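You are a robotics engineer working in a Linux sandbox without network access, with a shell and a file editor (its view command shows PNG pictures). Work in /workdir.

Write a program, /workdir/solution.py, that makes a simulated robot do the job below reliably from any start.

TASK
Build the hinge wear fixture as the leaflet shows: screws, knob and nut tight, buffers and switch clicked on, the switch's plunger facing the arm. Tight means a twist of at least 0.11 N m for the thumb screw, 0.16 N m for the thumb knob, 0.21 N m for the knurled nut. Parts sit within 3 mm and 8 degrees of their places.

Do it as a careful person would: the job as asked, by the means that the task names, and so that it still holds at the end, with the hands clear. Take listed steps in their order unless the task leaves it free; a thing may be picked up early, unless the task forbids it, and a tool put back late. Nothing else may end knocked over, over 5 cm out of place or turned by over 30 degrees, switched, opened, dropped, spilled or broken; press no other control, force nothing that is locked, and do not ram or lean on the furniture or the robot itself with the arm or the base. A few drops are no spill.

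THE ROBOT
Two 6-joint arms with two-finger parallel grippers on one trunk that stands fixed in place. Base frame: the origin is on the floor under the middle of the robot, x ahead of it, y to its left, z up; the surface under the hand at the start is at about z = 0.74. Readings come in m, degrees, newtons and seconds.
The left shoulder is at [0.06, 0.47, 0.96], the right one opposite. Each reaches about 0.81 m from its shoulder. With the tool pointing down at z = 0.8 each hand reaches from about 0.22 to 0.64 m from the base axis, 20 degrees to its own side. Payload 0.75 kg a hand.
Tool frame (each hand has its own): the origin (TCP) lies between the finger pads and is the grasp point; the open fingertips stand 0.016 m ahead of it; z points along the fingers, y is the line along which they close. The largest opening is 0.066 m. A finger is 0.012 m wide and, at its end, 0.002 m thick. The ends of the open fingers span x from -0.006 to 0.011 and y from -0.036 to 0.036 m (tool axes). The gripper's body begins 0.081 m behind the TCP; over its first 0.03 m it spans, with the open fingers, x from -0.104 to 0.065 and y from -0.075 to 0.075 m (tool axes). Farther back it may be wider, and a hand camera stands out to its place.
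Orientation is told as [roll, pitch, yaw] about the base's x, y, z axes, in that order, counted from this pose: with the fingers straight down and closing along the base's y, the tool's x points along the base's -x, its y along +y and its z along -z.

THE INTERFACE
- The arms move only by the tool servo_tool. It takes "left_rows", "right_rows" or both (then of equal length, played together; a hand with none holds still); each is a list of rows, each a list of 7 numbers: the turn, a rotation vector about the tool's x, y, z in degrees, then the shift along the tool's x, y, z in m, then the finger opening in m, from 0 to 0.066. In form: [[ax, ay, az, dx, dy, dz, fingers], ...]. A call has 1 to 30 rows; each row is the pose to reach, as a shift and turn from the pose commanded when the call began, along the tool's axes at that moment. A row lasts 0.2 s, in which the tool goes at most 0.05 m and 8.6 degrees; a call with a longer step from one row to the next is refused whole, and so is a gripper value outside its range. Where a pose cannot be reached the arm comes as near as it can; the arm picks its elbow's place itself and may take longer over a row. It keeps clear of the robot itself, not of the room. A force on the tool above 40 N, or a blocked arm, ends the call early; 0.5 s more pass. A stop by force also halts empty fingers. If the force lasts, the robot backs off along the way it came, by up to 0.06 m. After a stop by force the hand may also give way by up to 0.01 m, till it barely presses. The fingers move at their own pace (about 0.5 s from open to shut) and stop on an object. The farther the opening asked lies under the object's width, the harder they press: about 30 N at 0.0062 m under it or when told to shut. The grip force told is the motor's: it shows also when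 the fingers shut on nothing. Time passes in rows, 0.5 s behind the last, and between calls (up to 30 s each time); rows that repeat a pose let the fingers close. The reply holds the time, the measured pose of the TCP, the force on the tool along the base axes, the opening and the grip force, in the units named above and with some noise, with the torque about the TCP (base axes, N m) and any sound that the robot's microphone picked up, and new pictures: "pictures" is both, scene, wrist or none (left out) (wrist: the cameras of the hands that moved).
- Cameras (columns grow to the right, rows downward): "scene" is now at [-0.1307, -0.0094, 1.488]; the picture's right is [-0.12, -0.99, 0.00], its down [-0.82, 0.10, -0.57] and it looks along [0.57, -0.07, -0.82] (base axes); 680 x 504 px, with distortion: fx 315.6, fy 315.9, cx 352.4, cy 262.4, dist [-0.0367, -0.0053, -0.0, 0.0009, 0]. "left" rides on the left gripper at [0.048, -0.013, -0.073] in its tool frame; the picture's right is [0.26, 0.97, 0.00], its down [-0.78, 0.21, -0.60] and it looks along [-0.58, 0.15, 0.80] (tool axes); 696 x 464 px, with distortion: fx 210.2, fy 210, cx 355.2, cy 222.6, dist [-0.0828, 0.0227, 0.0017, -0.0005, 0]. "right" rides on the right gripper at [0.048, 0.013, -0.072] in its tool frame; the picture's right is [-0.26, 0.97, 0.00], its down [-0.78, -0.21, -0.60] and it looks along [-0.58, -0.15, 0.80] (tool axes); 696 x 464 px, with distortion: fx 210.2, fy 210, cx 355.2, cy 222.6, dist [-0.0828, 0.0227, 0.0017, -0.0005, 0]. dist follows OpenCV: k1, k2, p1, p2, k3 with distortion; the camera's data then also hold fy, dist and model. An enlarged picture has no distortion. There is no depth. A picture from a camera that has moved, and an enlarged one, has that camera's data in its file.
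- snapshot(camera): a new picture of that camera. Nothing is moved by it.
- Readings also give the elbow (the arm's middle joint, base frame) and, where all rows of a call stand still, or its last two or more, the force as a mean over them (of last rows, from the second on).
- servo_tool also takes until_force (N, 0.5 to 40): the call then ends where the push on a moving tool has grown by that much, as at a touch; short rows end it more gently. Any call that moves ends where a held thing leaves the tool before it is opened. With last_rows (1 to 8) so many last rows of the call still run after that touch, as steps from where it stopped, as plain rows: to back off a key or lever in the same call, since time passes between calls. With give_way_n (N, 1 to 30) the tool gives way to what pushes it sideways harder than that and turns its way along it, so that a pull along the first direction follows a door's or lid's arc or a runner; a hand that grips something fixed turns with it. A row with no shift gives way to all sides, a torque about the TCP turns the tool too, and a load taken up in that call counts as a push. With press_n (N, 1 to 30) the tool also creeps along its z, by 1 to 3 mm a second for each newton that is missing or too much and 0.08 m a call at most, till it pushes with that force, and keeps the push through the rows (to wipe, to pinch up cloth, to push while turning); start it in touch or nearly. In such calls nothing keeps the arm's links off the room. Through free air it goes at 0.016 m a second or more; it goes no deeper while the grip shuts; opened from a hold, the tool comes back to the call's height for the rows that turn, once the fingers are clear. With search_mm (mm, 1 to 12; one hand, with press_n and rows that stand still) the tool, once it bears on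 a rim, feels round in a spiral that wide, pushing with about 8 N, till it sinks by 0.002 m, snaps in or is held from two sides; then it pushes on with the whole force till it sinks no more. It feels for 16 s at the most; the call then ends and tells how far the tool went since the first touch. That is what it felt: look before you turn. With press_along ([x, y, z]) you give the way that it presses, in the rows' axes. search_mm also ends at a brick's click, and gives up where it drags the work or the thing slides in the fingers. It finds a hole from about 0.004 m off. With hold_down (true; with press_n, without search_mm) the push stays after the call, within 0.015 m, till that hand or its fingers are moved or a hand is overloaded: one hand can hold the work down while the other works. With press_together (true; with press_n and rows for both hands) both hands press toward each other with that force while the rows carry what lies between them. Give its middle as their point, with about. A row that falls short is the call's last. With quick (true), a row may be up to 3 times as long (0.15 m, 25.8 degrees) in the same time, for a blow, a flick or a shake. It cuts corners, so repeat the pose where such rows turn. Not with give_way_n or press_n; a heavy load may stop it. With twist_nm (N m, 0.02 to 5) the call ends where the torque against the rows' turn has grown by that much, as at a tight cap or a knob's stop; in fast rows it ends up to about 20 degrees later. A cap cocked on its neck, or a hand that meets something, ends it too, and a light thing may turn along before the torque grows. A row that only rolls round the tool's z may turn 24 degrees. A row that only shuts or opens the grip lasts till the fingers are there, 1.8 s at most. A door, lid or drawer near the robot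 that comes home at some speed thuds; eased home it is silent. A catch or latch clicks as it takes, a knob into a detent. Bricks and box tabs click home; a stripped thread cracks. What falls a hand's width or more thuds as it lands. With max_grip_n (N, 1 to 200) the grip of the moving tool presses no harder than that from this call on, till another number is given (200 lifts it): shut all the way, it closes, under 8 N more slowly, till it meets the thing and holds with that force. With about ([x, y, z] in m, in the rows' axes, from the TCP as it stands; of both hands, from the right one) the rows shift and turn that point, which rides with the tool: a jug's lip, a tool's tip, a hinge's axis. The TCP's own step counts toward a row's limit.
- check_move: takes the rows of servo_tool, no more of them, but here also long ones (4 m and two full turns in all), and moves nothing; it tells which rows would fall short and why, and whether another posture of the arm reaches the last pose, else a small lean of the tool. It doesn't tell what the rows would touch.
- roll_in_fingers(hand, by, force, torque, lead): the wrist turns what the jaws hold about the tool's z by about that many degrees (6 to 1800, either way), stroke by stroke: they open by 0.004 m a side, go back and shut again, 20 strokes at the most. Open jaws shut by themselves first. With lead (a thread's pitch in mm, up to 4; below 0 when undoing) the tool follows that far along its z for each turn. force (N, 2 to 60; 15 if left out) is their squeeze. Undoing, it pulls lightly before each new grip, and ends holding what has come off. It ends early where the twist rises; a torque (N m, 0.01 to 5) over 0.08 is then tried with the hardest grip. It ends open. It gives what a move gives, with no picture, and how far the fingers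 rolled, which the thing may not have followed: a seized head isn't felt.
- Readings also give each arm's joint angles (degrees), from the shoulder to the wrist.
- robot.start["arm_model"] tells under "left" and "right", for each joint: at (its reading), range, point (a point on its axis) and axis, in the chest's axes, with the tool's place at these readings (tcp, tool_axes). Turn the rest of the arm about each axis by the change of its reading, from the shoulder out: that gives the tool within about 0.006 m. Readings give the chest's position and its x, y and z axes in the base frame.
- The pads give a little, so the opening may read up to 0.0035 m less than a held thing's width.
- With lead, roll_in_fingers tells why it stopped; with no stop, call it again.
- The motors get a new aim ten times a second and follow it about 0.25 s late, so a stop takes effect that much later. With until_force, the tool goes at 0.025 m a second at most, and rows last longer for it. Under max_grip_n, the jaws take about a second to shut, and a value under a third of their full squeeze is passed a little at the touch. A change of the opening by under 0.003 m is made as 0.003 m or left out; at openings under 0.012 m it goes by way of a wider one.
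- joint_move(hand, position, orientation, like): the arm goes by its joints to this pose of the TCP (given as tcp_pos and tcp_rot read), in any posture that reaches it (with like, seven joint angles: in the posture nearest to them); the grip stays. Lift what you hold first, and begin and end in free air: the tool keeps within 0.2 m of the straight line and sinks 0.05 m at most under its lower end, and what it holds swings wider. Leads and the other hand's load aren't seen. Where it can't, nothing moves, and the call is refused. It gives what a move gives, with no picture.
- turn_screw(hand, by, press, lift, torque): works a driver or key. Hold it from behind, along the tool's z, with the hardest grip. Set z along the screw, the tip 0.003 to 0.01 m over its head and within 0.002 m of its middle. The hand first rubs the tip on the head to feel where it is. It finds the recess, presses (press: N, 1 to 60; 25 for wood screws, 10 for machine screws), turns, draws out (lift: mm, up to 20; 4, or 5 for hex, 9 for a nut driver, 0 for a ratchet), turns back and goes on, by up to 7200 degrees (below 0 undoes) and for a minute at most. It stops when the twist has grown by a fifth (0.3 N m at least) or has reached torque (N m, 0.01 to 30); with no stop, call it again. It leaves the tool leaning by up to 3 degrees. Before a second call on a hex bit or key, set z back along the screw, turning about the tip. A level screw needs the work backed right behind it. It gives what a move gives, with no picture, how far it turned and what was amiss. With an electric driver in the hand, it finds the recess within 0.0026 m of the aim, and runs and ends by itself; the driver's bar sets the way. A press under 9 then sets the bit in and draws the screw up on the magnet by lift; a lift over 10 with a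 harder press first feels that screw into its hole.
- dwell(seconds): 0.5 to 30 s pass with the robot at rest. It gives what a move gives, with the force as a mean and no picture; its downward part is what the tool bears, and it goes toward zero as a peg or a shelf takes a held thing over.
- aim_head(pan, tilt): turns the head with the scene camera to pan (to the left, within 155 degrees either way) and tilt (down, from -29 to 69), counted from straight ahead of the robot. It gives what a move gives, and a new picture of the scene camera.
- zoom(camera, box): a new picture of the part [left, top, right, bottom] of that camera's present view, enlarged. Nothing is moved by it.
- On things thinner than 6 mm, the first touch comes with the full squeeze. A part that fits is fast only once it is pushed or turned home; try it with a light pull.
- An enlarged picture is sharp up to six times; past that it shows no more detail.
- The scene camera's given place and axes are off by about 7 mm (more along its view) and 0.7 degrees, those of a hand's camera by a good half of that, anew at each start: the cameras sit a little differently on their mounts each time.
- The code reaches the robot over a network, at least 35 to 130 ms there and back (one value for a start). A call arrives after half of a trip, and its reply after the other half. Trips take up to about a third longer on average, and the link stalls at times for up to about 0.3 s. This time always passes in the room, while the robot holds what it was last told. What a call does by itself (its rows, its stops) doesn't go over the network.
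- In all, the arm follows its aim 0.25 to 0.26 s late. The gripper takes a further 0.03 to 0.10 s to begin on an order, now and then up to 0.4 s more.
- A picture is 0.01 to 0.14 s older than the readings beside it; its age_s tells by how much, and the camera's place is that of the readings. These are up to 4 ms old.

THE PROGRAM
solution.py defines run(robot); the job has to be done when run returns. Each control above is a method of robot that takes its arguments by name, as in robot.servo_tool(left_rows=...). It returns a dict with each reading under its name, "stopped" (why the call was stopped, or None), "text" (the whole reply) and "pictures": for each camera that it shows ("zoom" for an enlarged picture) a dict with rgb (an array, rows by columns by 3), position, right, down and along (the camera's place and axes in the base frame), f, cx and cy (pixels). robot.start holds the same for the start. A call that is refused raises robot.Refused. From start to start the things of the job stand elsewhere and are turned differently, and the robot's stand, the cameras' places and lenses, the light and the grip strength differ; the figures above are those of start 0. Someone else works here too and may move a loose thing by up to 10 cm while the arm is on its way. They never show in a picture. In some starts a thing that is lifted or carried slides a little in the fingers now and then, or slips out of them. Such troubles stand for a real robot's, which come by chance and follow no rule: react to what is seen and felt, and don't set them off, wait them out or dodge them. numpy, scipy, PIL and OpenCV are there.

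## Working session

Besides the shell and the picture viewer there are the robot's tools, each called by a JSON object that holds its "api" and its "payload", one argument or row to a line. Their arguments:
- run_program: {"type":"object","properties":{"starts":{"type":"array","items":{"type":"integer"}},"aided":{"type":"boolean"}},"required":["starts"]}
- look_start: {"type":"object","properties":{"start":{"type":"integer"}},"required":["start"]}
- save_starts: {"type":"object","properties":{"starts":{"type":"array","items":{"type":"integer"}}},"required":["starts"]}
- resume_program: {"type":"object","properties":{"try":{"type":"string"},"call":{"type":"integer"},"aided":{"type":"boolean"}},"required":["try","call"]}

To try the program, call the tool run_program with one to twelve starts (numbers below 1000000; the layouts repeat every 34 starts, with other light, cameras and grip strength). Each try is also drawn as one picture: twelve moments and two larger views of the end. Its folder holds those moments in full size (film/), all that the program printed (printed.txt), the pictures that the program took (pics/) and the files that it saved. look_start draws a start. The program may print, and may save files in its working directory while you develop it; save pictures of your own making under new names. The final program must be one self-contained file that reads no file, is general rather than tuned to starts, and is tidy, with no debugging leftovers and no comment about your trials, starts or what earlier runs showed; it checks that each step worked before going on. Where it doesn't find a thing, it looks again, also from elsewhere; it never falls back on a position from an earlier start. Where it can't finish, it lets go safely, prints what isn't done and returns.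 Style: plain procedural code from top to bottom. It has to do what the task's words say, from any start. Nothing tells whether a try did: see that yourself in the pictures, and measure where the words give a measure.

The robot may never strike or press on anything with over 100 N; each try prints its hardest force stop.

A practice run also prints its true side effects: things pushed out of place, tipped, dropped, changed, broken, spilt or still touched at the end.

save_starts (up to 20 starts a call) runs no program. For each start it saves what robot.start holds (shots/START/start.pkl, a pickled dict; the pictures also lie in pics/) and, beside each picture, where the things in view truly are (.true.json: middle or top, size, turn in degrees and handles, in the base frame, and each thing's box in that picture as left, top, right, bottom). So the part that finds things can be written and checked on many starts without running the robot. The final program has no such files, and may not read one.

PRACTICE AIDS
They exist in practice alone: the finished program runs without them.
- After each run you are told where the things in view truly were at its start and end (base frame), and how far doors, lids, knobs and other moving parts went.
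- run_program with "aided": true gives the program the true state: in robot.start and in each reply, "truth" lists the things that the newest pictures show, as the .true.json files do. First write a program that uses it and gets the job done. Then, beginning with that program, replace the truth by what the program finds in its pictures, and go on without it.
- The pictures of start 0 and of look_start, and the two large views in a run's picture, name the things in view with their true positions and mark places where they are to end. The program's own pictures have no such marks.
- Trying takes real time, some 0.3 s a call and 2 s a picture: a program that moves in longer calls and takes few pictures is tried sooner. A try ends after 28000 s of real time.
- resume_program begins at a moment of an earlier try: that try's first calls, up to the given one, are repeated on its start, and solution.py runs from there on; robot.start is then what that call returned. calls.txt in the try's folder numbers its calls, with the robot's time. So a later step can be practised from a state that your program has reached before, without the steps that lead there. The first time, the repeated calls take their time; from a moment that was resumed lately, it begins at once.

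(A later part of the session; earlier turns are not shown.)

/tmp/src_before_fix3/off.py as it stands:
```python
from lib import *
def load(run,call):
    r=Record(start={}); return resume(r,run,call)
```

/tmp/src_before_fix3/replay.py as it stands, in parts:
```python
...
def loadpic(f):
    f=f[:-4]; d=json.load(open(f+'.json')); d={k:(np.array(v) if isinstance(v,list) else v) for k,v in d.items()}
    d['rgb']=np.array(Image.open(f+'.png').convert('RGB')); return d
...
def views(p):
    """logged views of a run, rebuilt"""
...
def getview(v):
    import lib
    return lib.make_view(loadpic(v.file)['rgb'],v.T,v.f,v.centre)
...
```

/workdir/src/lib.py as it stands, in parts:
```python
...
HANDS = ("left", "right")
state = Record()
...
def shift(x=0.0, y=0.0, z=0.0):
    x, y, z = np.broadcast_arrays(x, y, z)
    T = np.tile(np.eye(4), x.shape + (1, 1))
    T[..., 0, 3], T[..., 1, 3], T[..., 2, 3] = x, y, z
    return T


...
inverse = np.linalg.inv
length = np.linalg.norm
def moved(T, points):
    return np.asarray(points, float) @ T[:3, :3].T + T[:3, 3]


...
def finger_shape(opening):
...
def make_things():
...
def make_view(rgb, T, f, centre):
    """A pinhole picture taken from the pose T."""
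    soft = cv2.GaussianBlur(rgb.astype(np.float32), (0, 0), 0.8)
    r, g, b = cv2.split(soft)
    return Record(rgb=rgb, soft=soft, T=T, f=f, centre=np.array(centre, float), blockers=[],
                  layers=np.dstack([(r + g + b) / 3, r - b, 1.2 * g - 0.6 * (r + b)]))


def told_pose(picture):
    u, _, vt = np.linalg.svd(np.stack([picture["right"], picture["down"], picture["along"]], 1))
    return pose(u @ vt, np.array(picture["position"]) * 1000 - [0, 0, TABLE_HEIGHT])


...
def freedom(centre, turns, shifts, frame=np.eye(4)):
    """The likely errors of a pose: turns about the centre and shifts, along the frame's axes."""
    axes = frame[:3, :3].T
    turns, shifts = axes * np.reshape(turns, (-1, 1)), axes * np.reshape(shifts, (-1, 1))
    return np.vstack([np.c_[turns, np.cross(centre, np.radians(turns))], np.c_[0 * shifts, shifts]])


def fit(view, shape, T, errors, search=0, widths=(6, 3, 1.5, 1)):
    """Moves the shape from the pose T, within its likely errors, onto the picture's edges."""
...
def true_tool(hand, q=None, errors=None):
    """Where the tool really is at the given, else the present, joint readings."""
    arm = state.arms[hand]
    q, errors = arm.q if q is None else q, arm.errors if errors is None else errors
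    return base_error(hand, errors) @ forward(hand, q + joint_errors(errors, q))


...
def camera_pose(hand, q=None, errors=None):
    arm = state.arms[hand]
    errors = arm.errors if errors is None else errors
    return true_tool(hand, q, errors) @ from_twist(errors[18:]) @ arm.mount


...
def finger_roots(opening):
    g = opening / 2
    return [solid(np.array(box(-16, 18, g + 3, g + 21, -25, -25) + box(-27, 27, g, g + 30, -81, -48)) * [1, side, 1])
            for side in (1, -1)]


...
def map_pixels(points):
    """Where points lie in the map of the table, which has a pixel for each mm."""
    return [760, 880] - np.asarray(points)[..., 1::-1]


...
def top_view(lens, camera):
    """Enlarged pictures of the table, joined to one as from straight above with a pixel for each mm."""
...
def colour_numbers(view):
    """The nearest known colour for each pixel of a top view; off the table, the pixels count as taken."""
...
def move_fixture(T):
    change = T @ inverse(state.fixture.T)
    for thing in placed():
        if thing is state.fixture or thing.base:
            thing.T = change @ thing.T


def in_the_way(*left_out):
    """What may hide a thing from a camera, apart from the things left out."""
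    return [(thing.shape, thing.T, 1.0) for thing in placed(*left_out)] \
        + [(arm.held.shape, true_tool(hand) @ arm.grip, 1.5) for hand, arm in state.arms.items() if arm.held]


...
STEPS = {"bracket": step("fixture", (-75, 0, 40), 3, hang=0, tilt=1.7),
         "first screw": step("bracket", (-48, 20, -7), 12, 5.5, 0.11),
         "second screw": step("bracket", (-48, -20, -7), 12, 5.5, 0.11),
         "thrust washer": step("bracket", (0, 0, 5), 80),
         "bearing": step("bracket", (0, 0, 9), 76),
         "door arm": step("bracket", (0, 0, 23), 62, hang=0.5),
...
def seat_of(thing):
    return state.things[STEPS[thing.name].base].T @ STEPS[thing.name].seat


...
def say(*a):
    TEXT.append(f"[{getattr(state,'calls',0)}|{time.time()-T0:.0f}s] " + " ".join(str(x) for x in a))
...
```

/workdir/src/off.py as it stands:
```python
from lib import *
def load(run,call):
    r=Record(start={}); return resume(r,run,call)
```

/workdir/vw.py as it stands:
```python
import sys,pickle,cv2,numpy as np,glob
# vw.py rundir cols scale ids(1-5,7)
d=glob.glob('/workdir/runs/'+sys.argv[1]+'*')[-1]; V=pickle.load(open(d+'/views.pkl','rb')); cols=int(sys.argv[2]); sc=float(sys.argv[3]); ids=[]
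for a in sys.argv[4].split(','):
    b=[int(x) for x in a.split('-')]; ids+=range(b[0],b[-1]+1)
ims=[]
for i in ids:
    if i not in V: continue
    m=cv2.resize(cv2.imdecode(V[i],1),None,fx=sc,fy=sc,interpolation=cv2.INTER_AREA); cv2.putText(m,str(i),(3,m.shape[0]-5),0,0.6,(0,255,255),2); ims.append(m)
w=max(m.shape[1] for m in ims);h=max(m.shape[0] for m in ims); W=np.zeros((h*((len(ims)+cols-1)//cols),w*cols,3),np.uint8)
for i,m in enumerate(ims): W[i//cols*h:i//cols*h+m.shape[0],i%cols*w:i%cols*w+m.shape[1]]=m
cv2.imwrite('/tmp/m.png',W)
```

View /tmp/m1.png

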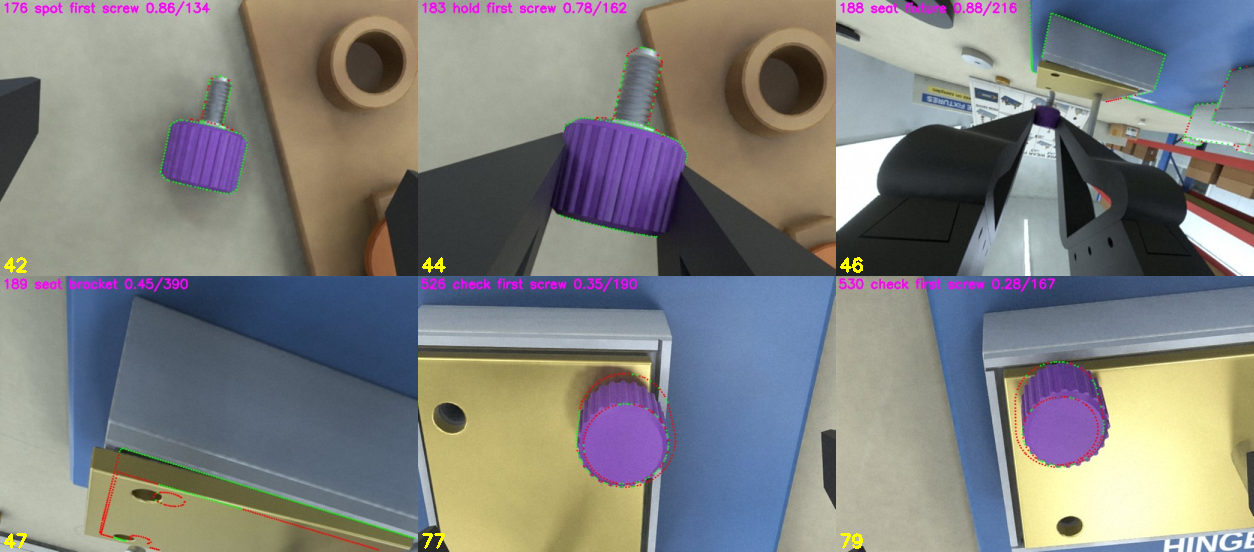

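View /tmp/m.png

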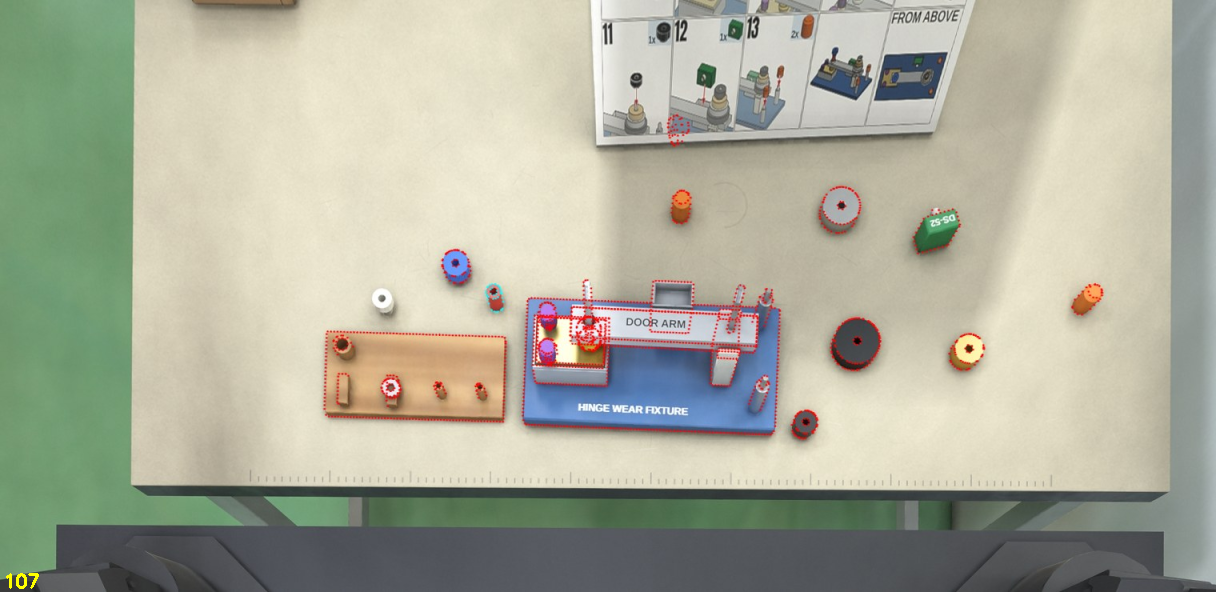

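```bash
cd /workdir; for s in 12 9 4 1; do echo == $s; awk '/checkpoint fetched bracket/{f=1} /mounted bracket|SETBACK/{if(f){print;exit}} f' runs/036_start$s/say.txt | grep -v "TEXT\|checkpoint" | sed 's/^\[[0-9|s]*\] //; s/  */ /g' | tr '\n' '|' | cut -c1-1100; echo; done; python vw.py 036_start12 3 0.6 36,37,38,39,40,41
```

```text
== 12
lookout 30 14 from vertical 19.0 cost 3.6|view 37 162 hold bracket 0.99/385|hold gap 7.2 turn [-0.3 -1.66 0.15] shift [ 1.68 -0.33 -0.44]|view 38 163 seat fixture 0.81/228|fixture [-0.06 -2.3 -0.19] [ 0.25 -0.08 0.09]|view 39 164 seat fixture 0.94/244|base [-0.03 -0.11 0.38] strain 0.4|settle [0.26 0.41 1.27]| down -2 [0.02 0.76 0.43] [-10.7, 15.3, 5.4]|view 40 172 seat fixture 0.85/300|fixture [ 0.31 -1.96 -0.19] [-0.14 -0.06 -0.13]|view 41 173 check bracket 0.87/739|check bracket [ 0.05 1.42 -0.08 -0.03 -0.09 2.48]|

== 9
lookout 20 14 from vertical 29.0 cost 4.7|view 43 189 hold bracket 0.88/443|hold gap 7.2 turn [0.23 0.19 0.09] shift [-0.04 0.01 -0.46]|view 44 190 seat fixture 0.99/132|fixture [-0.03 -0.08 0.46] [-0.05 -0.01 -0.17]|view 45 191 seat fixture 0.99/227|base [-0.22 0.07 0.45] strain 0.5|settle [-0.59 1.74 -3.98]|settle [-1.26 -0.06 0.28]|settle [-0.09 -1.19 0.45]|settle [-0.49 0.29 -2.31]|settle [-0.62 1.23 -3.8 ]| down -2 [ 1.4 -2.91 2.56] [-2.1, 4.5, 3.2]| down -2.4 [-0.24 0.87 0.48] [-7.0, 13.0, 5.2]|view 46 209 seat fixture 0.86/186|fixture [ 0.63 -0.07 -0.28] [-0.03 0.01 -0.11]|view 47 210 check bracket 0.83/597|check bracket [-0.82 0.9 0.93 -1.23 -1.32 3.99]|view 48 213 seat fixture 0.92/388|fixture [-0.46 -0.07 -0.31] [0.05 0.03 0.15]|view 49 214 check bracket 0.96/478|check bracket [ 0.03 1.81 0.82 -3.3 -0.14 1.11]|view 50 217 seat fixture 0.95/498|fixture [-0.13 -0.18 0.18] [0.15 0.05 0.09]|view 51 218 check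 bracket 0.97/509|check bracket [ 0.38 1.66 0.88 -3.38 -0.48 1.51]|SETBACK the bracket does not sit on its seat|

== 4
lookout 30 14 from vertical 14.0 cost 4.4|view 53 229 hold bracket 0.99/441|hold gap 7.2 turn [-0.15 -0.3 -0.11] shift [ 0.32 -0.14 -0.18]|view 54 230 seat fixture 0.96/193|fixture [ 0.38 -1.89 -0.08] [0.32 0.08 0.06]|view 55 231 seat fixture 0.92/152|base [ 0.14 -0.56 0.17] strain 0.8|settle [-0.28 3.17 -4.27]|settle [-0.65 0.17 -3.71]|settle [-1.05 0.69 -3.11]|settle [-0.29 -0.41 -3.48]|settle [ 0.59 -1.37 1.55]| down -2 [ 0.31 -1.08 0.75] [9.5, -10.8, 8.0]|view 56 247 seat fixture 0.99/284|fixture [-0.25 2.33 0.3 ] [-0.18 -0.04 -0.03]|view 57 248 check bracket 0.94/792|check bracket [-0.04 2.72 0.52 -7.58 -0.33 0.86]|view 58 252 seat fixture 0.91/569|fixture [-0.11 -0.15 -0.37] [-0.2 -0.02 -0.03]|view 59 253 check bracket 0.66/504|check bracket [ 0.55 -0.45 0.18 -0.52 -0.38 3.4 ]|view 60 257 seat fixture 0.87/389|fixture [-0.62 0.05 -0.14] [-0.05 -0.02 0.02]|view 61 258 check bracket 0.82/795|check bracket [ 0.56 0. 0.05 2.07 -1.61 25.88]|SETBACK the bracket does not sit on its seat|

== 1
lookout 30 14 from vertical 10.0 cost 3.6|view 57 257 hold bracket 0.87/464|hold gap 7.1 turn [0.17 0.04 0.4 ] shift [ 1.14 -0.51 4.12]|view 58 258 seat fixture 0.96/298|fixture [-1.06 -0.72 0.1 ] [-0.17 0.22 0.05]|view 59 259 seat fixture 0.97/271|base [ 0.11 0.08 -0.24] strain 0.3|settle [-1.06 0.13 -1.54]|settle [-0.35 -0.23 -1.05]| down -2 [ 0.16 -1.1 -0.2 ] [2.2, -2.4, 4.4]|view 60 269 seat fixture 0.99/358|fixture [ 0.03 -0.24 0.26] [0.08 0.1 0.02]|view 61 270 check bracket 0.99/706|check bracket [0.47 0.22 0.25 0.23 0.16 0.13]|
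```

View /tmp/m.png

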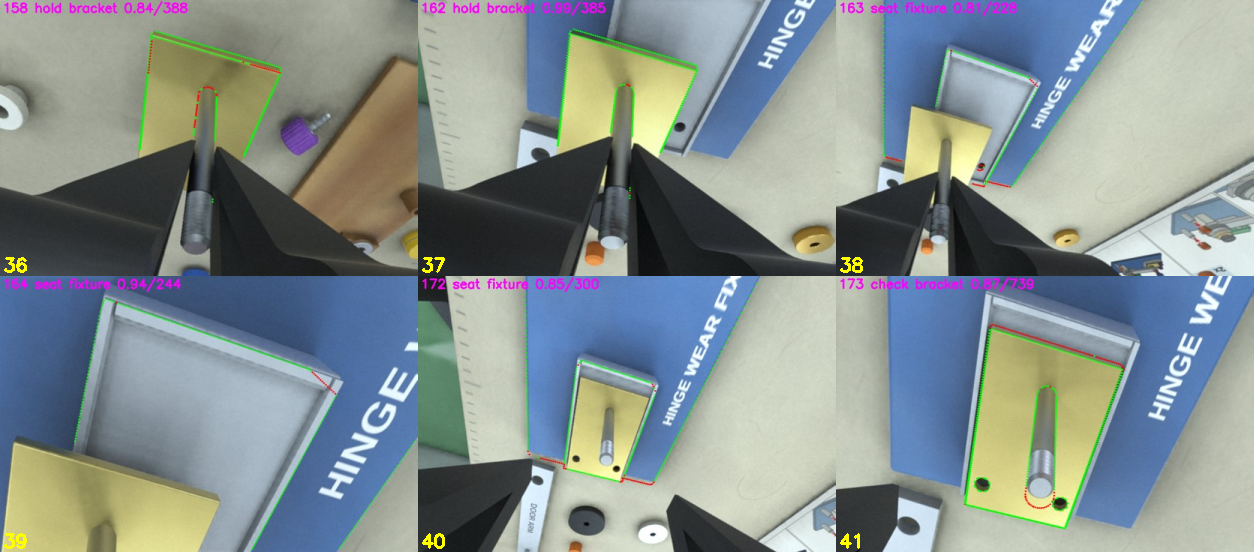

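```bash
cd /workdir/src; cat > fx.py <<'EOF'
"""offline: logged 'seat fixture' views with blockers"""
from off import *
import replay, re, glob
def cases(run):
    d=f'/workdir/runs/{run}'
    cks=[(int(m.group(2)),m.group(1)) for m in (re.search(r'checkpoint (.*) (\d+)$',l.strip()) for l in open(d+'/say.txt')) if m]
    V=replay.views(run); last=None
    for n,v in enumerate(V):
        if v.name!='seat fixture' or (n and V[n-1].name=='seat fixture' and V[n-1].call==v.call-1): continue
        prev=[c for c in cks if c[0]<v.call]
        if not prev: continue
        c,name=prev[-1]
        if name in('prepared','cleared'): continue
        if c!=last: load(run,c); last=c
        for h,a in state.arms.items(): a.q,a.gap=v.arms[h]
        hand=min(HANDS,key=lambda h:length(camera_pose(h)[:3,3]-v.T[:3,3])); a=state.arms[hand]
        if a.held and a.gap>a.width+5:
            t=a.held; t.base=state.things[STEPS[t.name].base]; t.T=seat_of(t); a.held=None
        move_fixture(v.found[0])
        view=replay.getview(v)
        view.blockers=[(finger_shape(a.gap)+finger_roots(a.gap),true_tool(hand),1.5)]+in_the_way(state.fixture)
        yield n+1,v,view,hand,name
EOF
cat > /tmp/fx1.py <<'EOF'
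from fx import *
for run,want in (('036_start12',(38,40)),('036_start9',(44,46)),('036_start4',(54,56))):
    for n,v,view,hand,name in cases(run):
        if n>max(want): break
        if n not in want: continue
        F=state.fixture; target=moved(F.T,[-75,0,43]); out=[]; t0=time.time()
        for x in (-7,-3.5,0,3.5,7,10):
            for y in (-3.5,0,3.5):
                f=fit(view,F.shape,F.T@shift(x,y),freedom(target,(0.3,0.3,1),(2,2,2)),0,(5,3,2,1.5,1))
                out.append((round(f.weights.mean(),3),round(f.support,2),f.count,tuple(moved(inverse(F.T)@f.T,[-75,0,43]).round(1)-[-75,0,43])))
        out.sort(reverse=True); seen=[]
        for o in out:
            if all(length(np.subtract(o[3],s[3]))>1 for s in seen): seen.append(o)
        print(run,n,round(time.time()-t0,1),*[(float(o[0]),o[1],o[2],np.array(o[3])) for o in seen[:3]])
EOF
PYTHONPATH=$PYTHONPATH:/workdir/src python /tmp/fx1.py; cd ..; python vw.py 036_start9 3 0.6 43,44,45,46,47,51; grep -h "check bracket \[" runs/03[46]*/say.txt | cut -d']' -f2 | cut -c15-70 | tr '\n' ';'
```

```text
036_start9 44 1.0 (0.748, 0.92, 389, array([-0.1, -0. ,  0.1])) (0.738, 0.91, 392, array([ 0.8,  0. , -0.5]))
036_start9 46 1.2 (0.77, 0.95, 498, array([ 0., -0.,  0.])) (0.55, 0.66, 486, array([-9.9,  0. , -0.1])) (0.537, 0.65, 441, array([11.4,  0. ,  0. ]))
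 [-0.33 -1.38 -0.06  2.42 -0.94 -0.62; [ 0.28 -0.83  0.1   0.38  0.66  1.16; [ 0.12 -0.47  0.02 -0.32  0.35  0.25; [ 0.35 -0.26  0.34 -0.18 -0.14  0.56; [ 0.33  0.32  0.54  0.57  0.36 -0.23; [-0.39  0.08  0.37  1.03  0.09  0.63; [-0.43 -0.93 -0.08  0.81 -1.24  2.67; [0.47 0.22 0.25 0.23 0.16 0.13; [ 0.05  1.42 -0.08 -0.03 -0.09  2.48; [ 0.2  -0.83  0.02  0.22  0.29  1.13; [-0.04  2.72  0.52 -7.58 -0.33  0.86; [ 0.55 -0.45  0.18 -0.52 -0.38  3.4 ; [ 0.56  0.    0.05  2.07 -1.61 25.88; [-0.42  0.15 -0.25  0.24 -0.08  0.56; [ 0.52 -0.33  0.54  0.07  0.29  0.91; [ 0.38 -0.14  0.22 -0.38  0.33  0.13; [-0.82  0.9   0.93 -1.23 -1.32  3.99; [ 0.03  1.81  0.82 -3.3  -0.14  1.11; [ 0.38  1.66  0.88 -3.38 -0.48  1.51; [ 0.44 -0.23 -0.19 -0.15  0.15  0.84;
```

View /tmp/m.png

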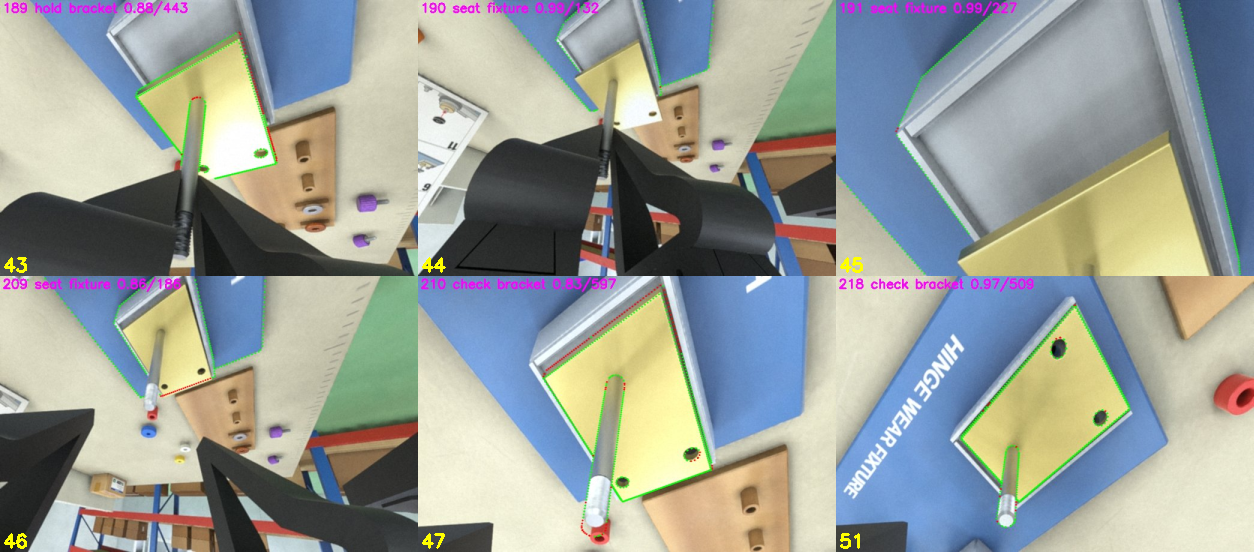

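```bash
cd /workdir/src; cat > /tmp/fx1.py <<'EOF'
from fx import *
import sys
for run in sys.argv[1:]:
    rows=[]
    for n,v,view,hand,name in cases(run):
        F=state.fixture; t0=time.time()
        ray=view.T[:3,2]; target=view.T[:3,3]+ray*(view.T[2,3]-50)/max(-ray[2],0.4)
        out=[]
        for x,y in [(0,0)]+[(r*np.cos(a),r*np.sin(a)) for r in (4.5,9) for a in np.arange(8)*np.pi/4]:
            f=fit(view,F.shape,F.T@shift(x,y),freedom(target,(0.3,0.3,1),(2,2,2)),0,(5,3,2,1))
            if f.count: out.append((round(float(f.weights.mean()),3),round(f.support,2),f.count,(moved(inverse(F.T)@f.T,[0,0,43])-[0,0,43]).round(1)))
        if not out: print(run,v.call,'none'); continue
        here=out[0]; best=max(out,key=lambda o:o[0]); other=[o for o in out if length(o[3]-best[3])>2.5]
        gap=best[0]-max([o[0] for o in other]+[0]); rows.append((best[0],best[1],gap))
        if length(best[3]-here[3])>1.2 or best[1]<0.8 or gap<0.03: print(run,v.call,name,'here',here,'best',best,'gap',round(gap,3))
    print(run,len(rows),np.percentile(rows,[0,10,50],axis=0).T.round(2).tolist(),round(time.time()-t0,1),flush=True)
EOF
export PYTHONPATH=$PYTHONPATH:/workdir/src; (python /tmp/fx1.py 036_start12 036_start4 036_start9 036_start1 > /tmp/o1 2>&1 &  python /tmp/fx1.py 036_start5 036_start0 036_start17 036_start6 > /tmp/o2 2>&1; wait); cat /tmp/o1 /tmp/o2 | sed 's/array//g; s/036_start//' | cut -c1-190
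```

```text
12 163 fetched bracket here (0.69, 0.81, 229, ([-0.1,  0.1,  0.3])) best (0.805, 0.99, 231, ([3.1, 0. , 0. ])) gap 0.111
12 172 on bracket here (0.709, 0.85, 300, ([ 0. , -0. , -0.1])) best (0.808, 0.99, 272, ([ 5.2, -0. , -0.2])) gap 0.098
12 22 [[0.68, 0.69, 0.74], [0.87, 0.88, 0.9], [0.1, 0.16, 0.22]] 0.6
4 230 fetched bracket here (0.797, 0.96, 193, ([-0.1, -0. ,  0.4])) best (0.827, 0.98, 193, ([ 1.9, -0.2,  0.4])) gap 0.144
4 32 [[0.73, 0.75, 0.82], [0.87, 0.93, 0.98], [0.06, 0.08, 0.16]] 0.7
9 458 on second screw here (0.753, 0.95, 37, ([-0.6, -0.2, -1.2])) best (0.753, 0.95, 37, ([-0.6, -0.2, -1.2])) gap 0.01
9 18 [[0.7, 0.74, 0.77], [0.85, 0.91, 0.96], [0.01, 0.06, 0.17]] 0.7
1 618 fetched bearing here (0.41, 0.48, 233, ([-0.2,  0. , -0.1])) best (0.417, 0.49, 230, ([-0.9,  0.1, -0.4])) gap 0.013
1 747 none
1 781 none
1 815 setback here (0.13, 0.16, 160, ([ 0.4,  0.2, -0.3])) best (0.136, 0.17, 169, ([ 6.2, -1.9, -2.6])) gap 0.004
1 850 setback here (0.116, 0.11, 63, ([0.3, 0.9, 1.5])) best (0.176, 0.2, 70, ([ 9.1, -1.3,  0.7])) gap 0.009
1 21 [[0.14, 0.42, 0.75], [0.17, 0.49, 0.91], [0.0, 0.01, 0.12]] 0.4
5 392 none
5 796 fetched knob here (0.851, 1.0, 59, ([0. , 0.1, 0.1])) best (0.851, 1.0, 59, ([0. , 0.1, 0.1])) gap 0.02
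5 814 on knob here (0.851, 0.98, 64, ([-0. ,  0. , -0.1])) best (0.853, 1.0, 64, ([-1. ,  0.4, -0.5])) gap 0.015
5 43 [[0.75, 0.77, 0.81], [0.94, 0.95, 0.98], [0.02, 0.06, 0.26]] 0.7
0 351 on second screw here (0.774, 0.95, 39, ([-0.1,  0.1, -0.2])) best (0.774, 0.95, 39, ([-0.1,  0.1, -0.2])) gap 0.011
0 42 [[0.77, 0.78, 0.81], [0.92, 0.95, 0.98], [0.01, 0.14, 0.28]] 0.7
17 684 fetched bush here (0.816, 0.95, 124, ([ 0., -0.,  0.])) best (0.822, 0.99, 115, ([ 1.3, -0.5,  0.5])) gap 0.024
17 747 none
17 781 none
17 815 none
17 850 none
17 22 [[0.73, 0.74, 0.82], [0.94, 0.95, 0.98], [0.02, 0.09, 0.17]] 0.1
6 251 on first screw here (0.755, 0.94, 238, ([-0.,  0., -0.])) best (0.756, 0.95, 241, ([ 0.2, -0. , -0.1])) gap 0.029
6 383 on second screw here (0.782, 0.97, 33, ([ 0. , -0. , -0.1])) best (0.797, 1.0, 28, ([-2. ,  1.7, -2. ])) gap 0.015
6 28 [[0.76, 0.77, 0.81], [0.94, 0.95, 0.98], [0.02, 0.09, 0.21]] 0.8
```

```bash
cd /workdir/src; cat sv1.py; cat svc.py | head -30; ls ../shots | tr '\n' ' '; ls ../runs/036_start9/pics | head -8
```

```text
from sv0 import *
def sketchim(v):
    im=v.rgb.copy()
    for t in placed():
        try:
            e=edge_profiles(v,t.shape,t.T,2)
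        except Exception: e=None
        vv=make_view(v.rgb[:8,:8],v.T,v.f,v.centre); M=inverse(v.T)@t.T
        for u in project(v,moved(t.T,outline(t.shape,inverse(M)[:3,3],3/v.f)[0])): cv2.circle(im,tuple(int(a) for a in u*16),10,(255,0,0) if t.name!='sleeve' else (0,255,255),-1,cv2.LINE_AA,4)
    im[cv2.morphologyEx(np.uint8(state.surroundings>0),cv2.MORPH_GRADIENT,np.ones((3,3)))>0]=(255,0,255)
    im[(state.spare>0)&(state.spare<3)]=(0,255,255)
    return im
if __name__=='__main__':
  for n in [int(a) for a in sys.argv[1:]] or N:
    state.things=make_things(); state.fixture=state.things['fixture']; state.report=[]
    v=make_view(*pickle.load(open(f'/workdir/dev/top{n}.pkl','rb'))); t0=time.time(); read_table(v,True); tt=truth_things(truth(n)); R=dict(state.report)
    Image.fromarray(sketchim(v)).save(f'/tmp/sv{n}.png')
    off=np.median([centre(state.things[k])-moved(T,state.things[k].middle) for k,T in tt.items() if state.things[k].T is not None],0)
    print(n,'time',round(time.time()-t0),'offset',off,'missing',[t.name for t in state.things.values() if t.T is None])
    for k,t in state.things.items():
        if t.T is None: continue
        Ts=[T for kk,T in tt.items() if kk.split()[-1]==k.split()[-1]=='screw' or kk==k]
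        if not Ts:
            if R[k][0,0]<1.2 or lean(t.T)>1: print('    ',k,centre(t),lean(t.T).round(),R[k][:2].round(2).tolist())
            continue
        T=min(Ts,key=lambda T:length(moved(T,t.middle)-centre(t))); d=centre(t)-moved(T,t.middle)-off
        tl=lean(T); tl=min(tl,180-tl) if t.even else tl
        if length(d[:2])>12 or abs(d[2])>3 or abs(lean(t.T)-tl)>5 or R[k][0,0]<1.2 or (not t.round and differences(t,t.T,T)>4): print('    ',k,d,'lean',lean(t.T).round(),tl.round(),R[k][:2].round(2).tolist(),[round(float(lean(g))) for g in t.guesses])
from sv0 import *
for n in N:
    state.things=make_things(); state.fixture=state.things['fixture']; state.report=[]
    v=make_view(*pickle.load(open(f'/workdir/dev/top{n}.pkl','rb'))); read_table(v,True)
    pickle.dump(({k:t.T for k,t in state.things.items()},state.spare,state.surroundings),open(f'/workdir/dev/lay{n}.pkl','wb'))
0 1 10 11 12 13 14 15 16 17 18 19 2 3 4 5 6 7 8 9 000_left.json
000_left.png
000_right.json
000_right.png
000_scene.json
000_scene.png
006_scene.json
006_scene.png
```

```bash
cd /workdir/src; ls ../runs/036_start9/pics | grep -c true; ls ../runs/036_start9 | head -30 | tr '\n' ' '; cat > tv.py <<'EOF'
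"""offline: the k-th top view of a run"""
from off import *
import replay, glob, os
def topview(run,k=0):
    d=f'/workdir/runs/{run}/pics/'
    fs=sorted(glob.glob(d+'*.png'),key=lambda f:int(os.path.basename(f).split('_')[0]))
    i=[i for i,f in enumerate(fs) if f.endswith('scene.png') and '/000_' not in f][k]
    p=replay.loadpic(fs[i]); Z=iter(fs[i+1:i+9])
    state.robot=Record(zoom=lambda **k:{"pictures":{"zoom":replay.loadpic(next(Z))}})
    return top_view(make_view(p["rgb"],told_pose(p),p["f"],(p["cx"],p["cy"])),"scene")
def fresh():
    state.things=make_things(); state.fixture=state.things['fixture']; state.report=[]
def painted(numbers):
    pal=np.array([(220,210,180),(120,115,100),(200,200,255),(0,0,0),(30,60,140),(60,100,255),(0,150,0),(220,190,90),(255,255,0),(230,170,0),(160,110,60),(170,80,30),(255,130,0),(255,0,0),(160,0,200),(255,255,255),(255,0,255)],np.uint8)
    return pal[numbers]
EOF
cat > /tmp/b1.py <<'EOF'
from tv import *
fresh(); v=topview('036_start9',0); n=colour_numbers(v)
c=map_pixels([491,280,0]).astype(int); s=np.s_[c[1]-45:c[1]+35,c[0]-45:c[0]+35]
a=np.hstack([v.rgb[s],painted(n)[s]]); 
big=np.vstack([cv2.resize(np.hstack([v.rgb[:,200:1400],painted(n)[:,200:1400]]),None,fx=.5,fy=.5,interpolation=cv2.INTER_AREA),np.pad(cv2.resize(a,None,fx=4,fy=4,interpolation=0),((0,0),(0,560),(0,0)))])
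Image.fromarray(big).save('/tmp/m.png')
print(v.rgb[c[1]-14:c[1]+8:3,c[0]-10], v.rgb[c[1]+30,c[0]-40])
EOF
PYTHONPATH=$PYTHONPATH:/workdir/src python /tmp/b1.py
```

```text
0
calls.txt ck_130.pkl ck_172.pkl ck_185.pkl ck_205.pkl ck_218.pkl ck_242.pkl ck_255.pkl ck_260.pkl ck_271.pkl ck_290.pkl ck_295.pkl ck_433.pkl ck_444.pkl ck_454.pkl ck_459.pkl ck_575.pkl ck_590.pkl ck_609.pkl ck_614.pkl ck_625.pkl ck_650.pkl ck_655.pkl ck_665.pkl ck_686.pkl ck_691.pkl ck_70.pkl ck_704.pkl ck_713.pkl ck_72.pkl [[255 255 255]
 [205 205 201]
 [138 139 128]
 [ 97  98  90]
 [129 130 126]
 [255 255 255]
 [254 255 255]
 [187 181 168]] [221 216 192]
```

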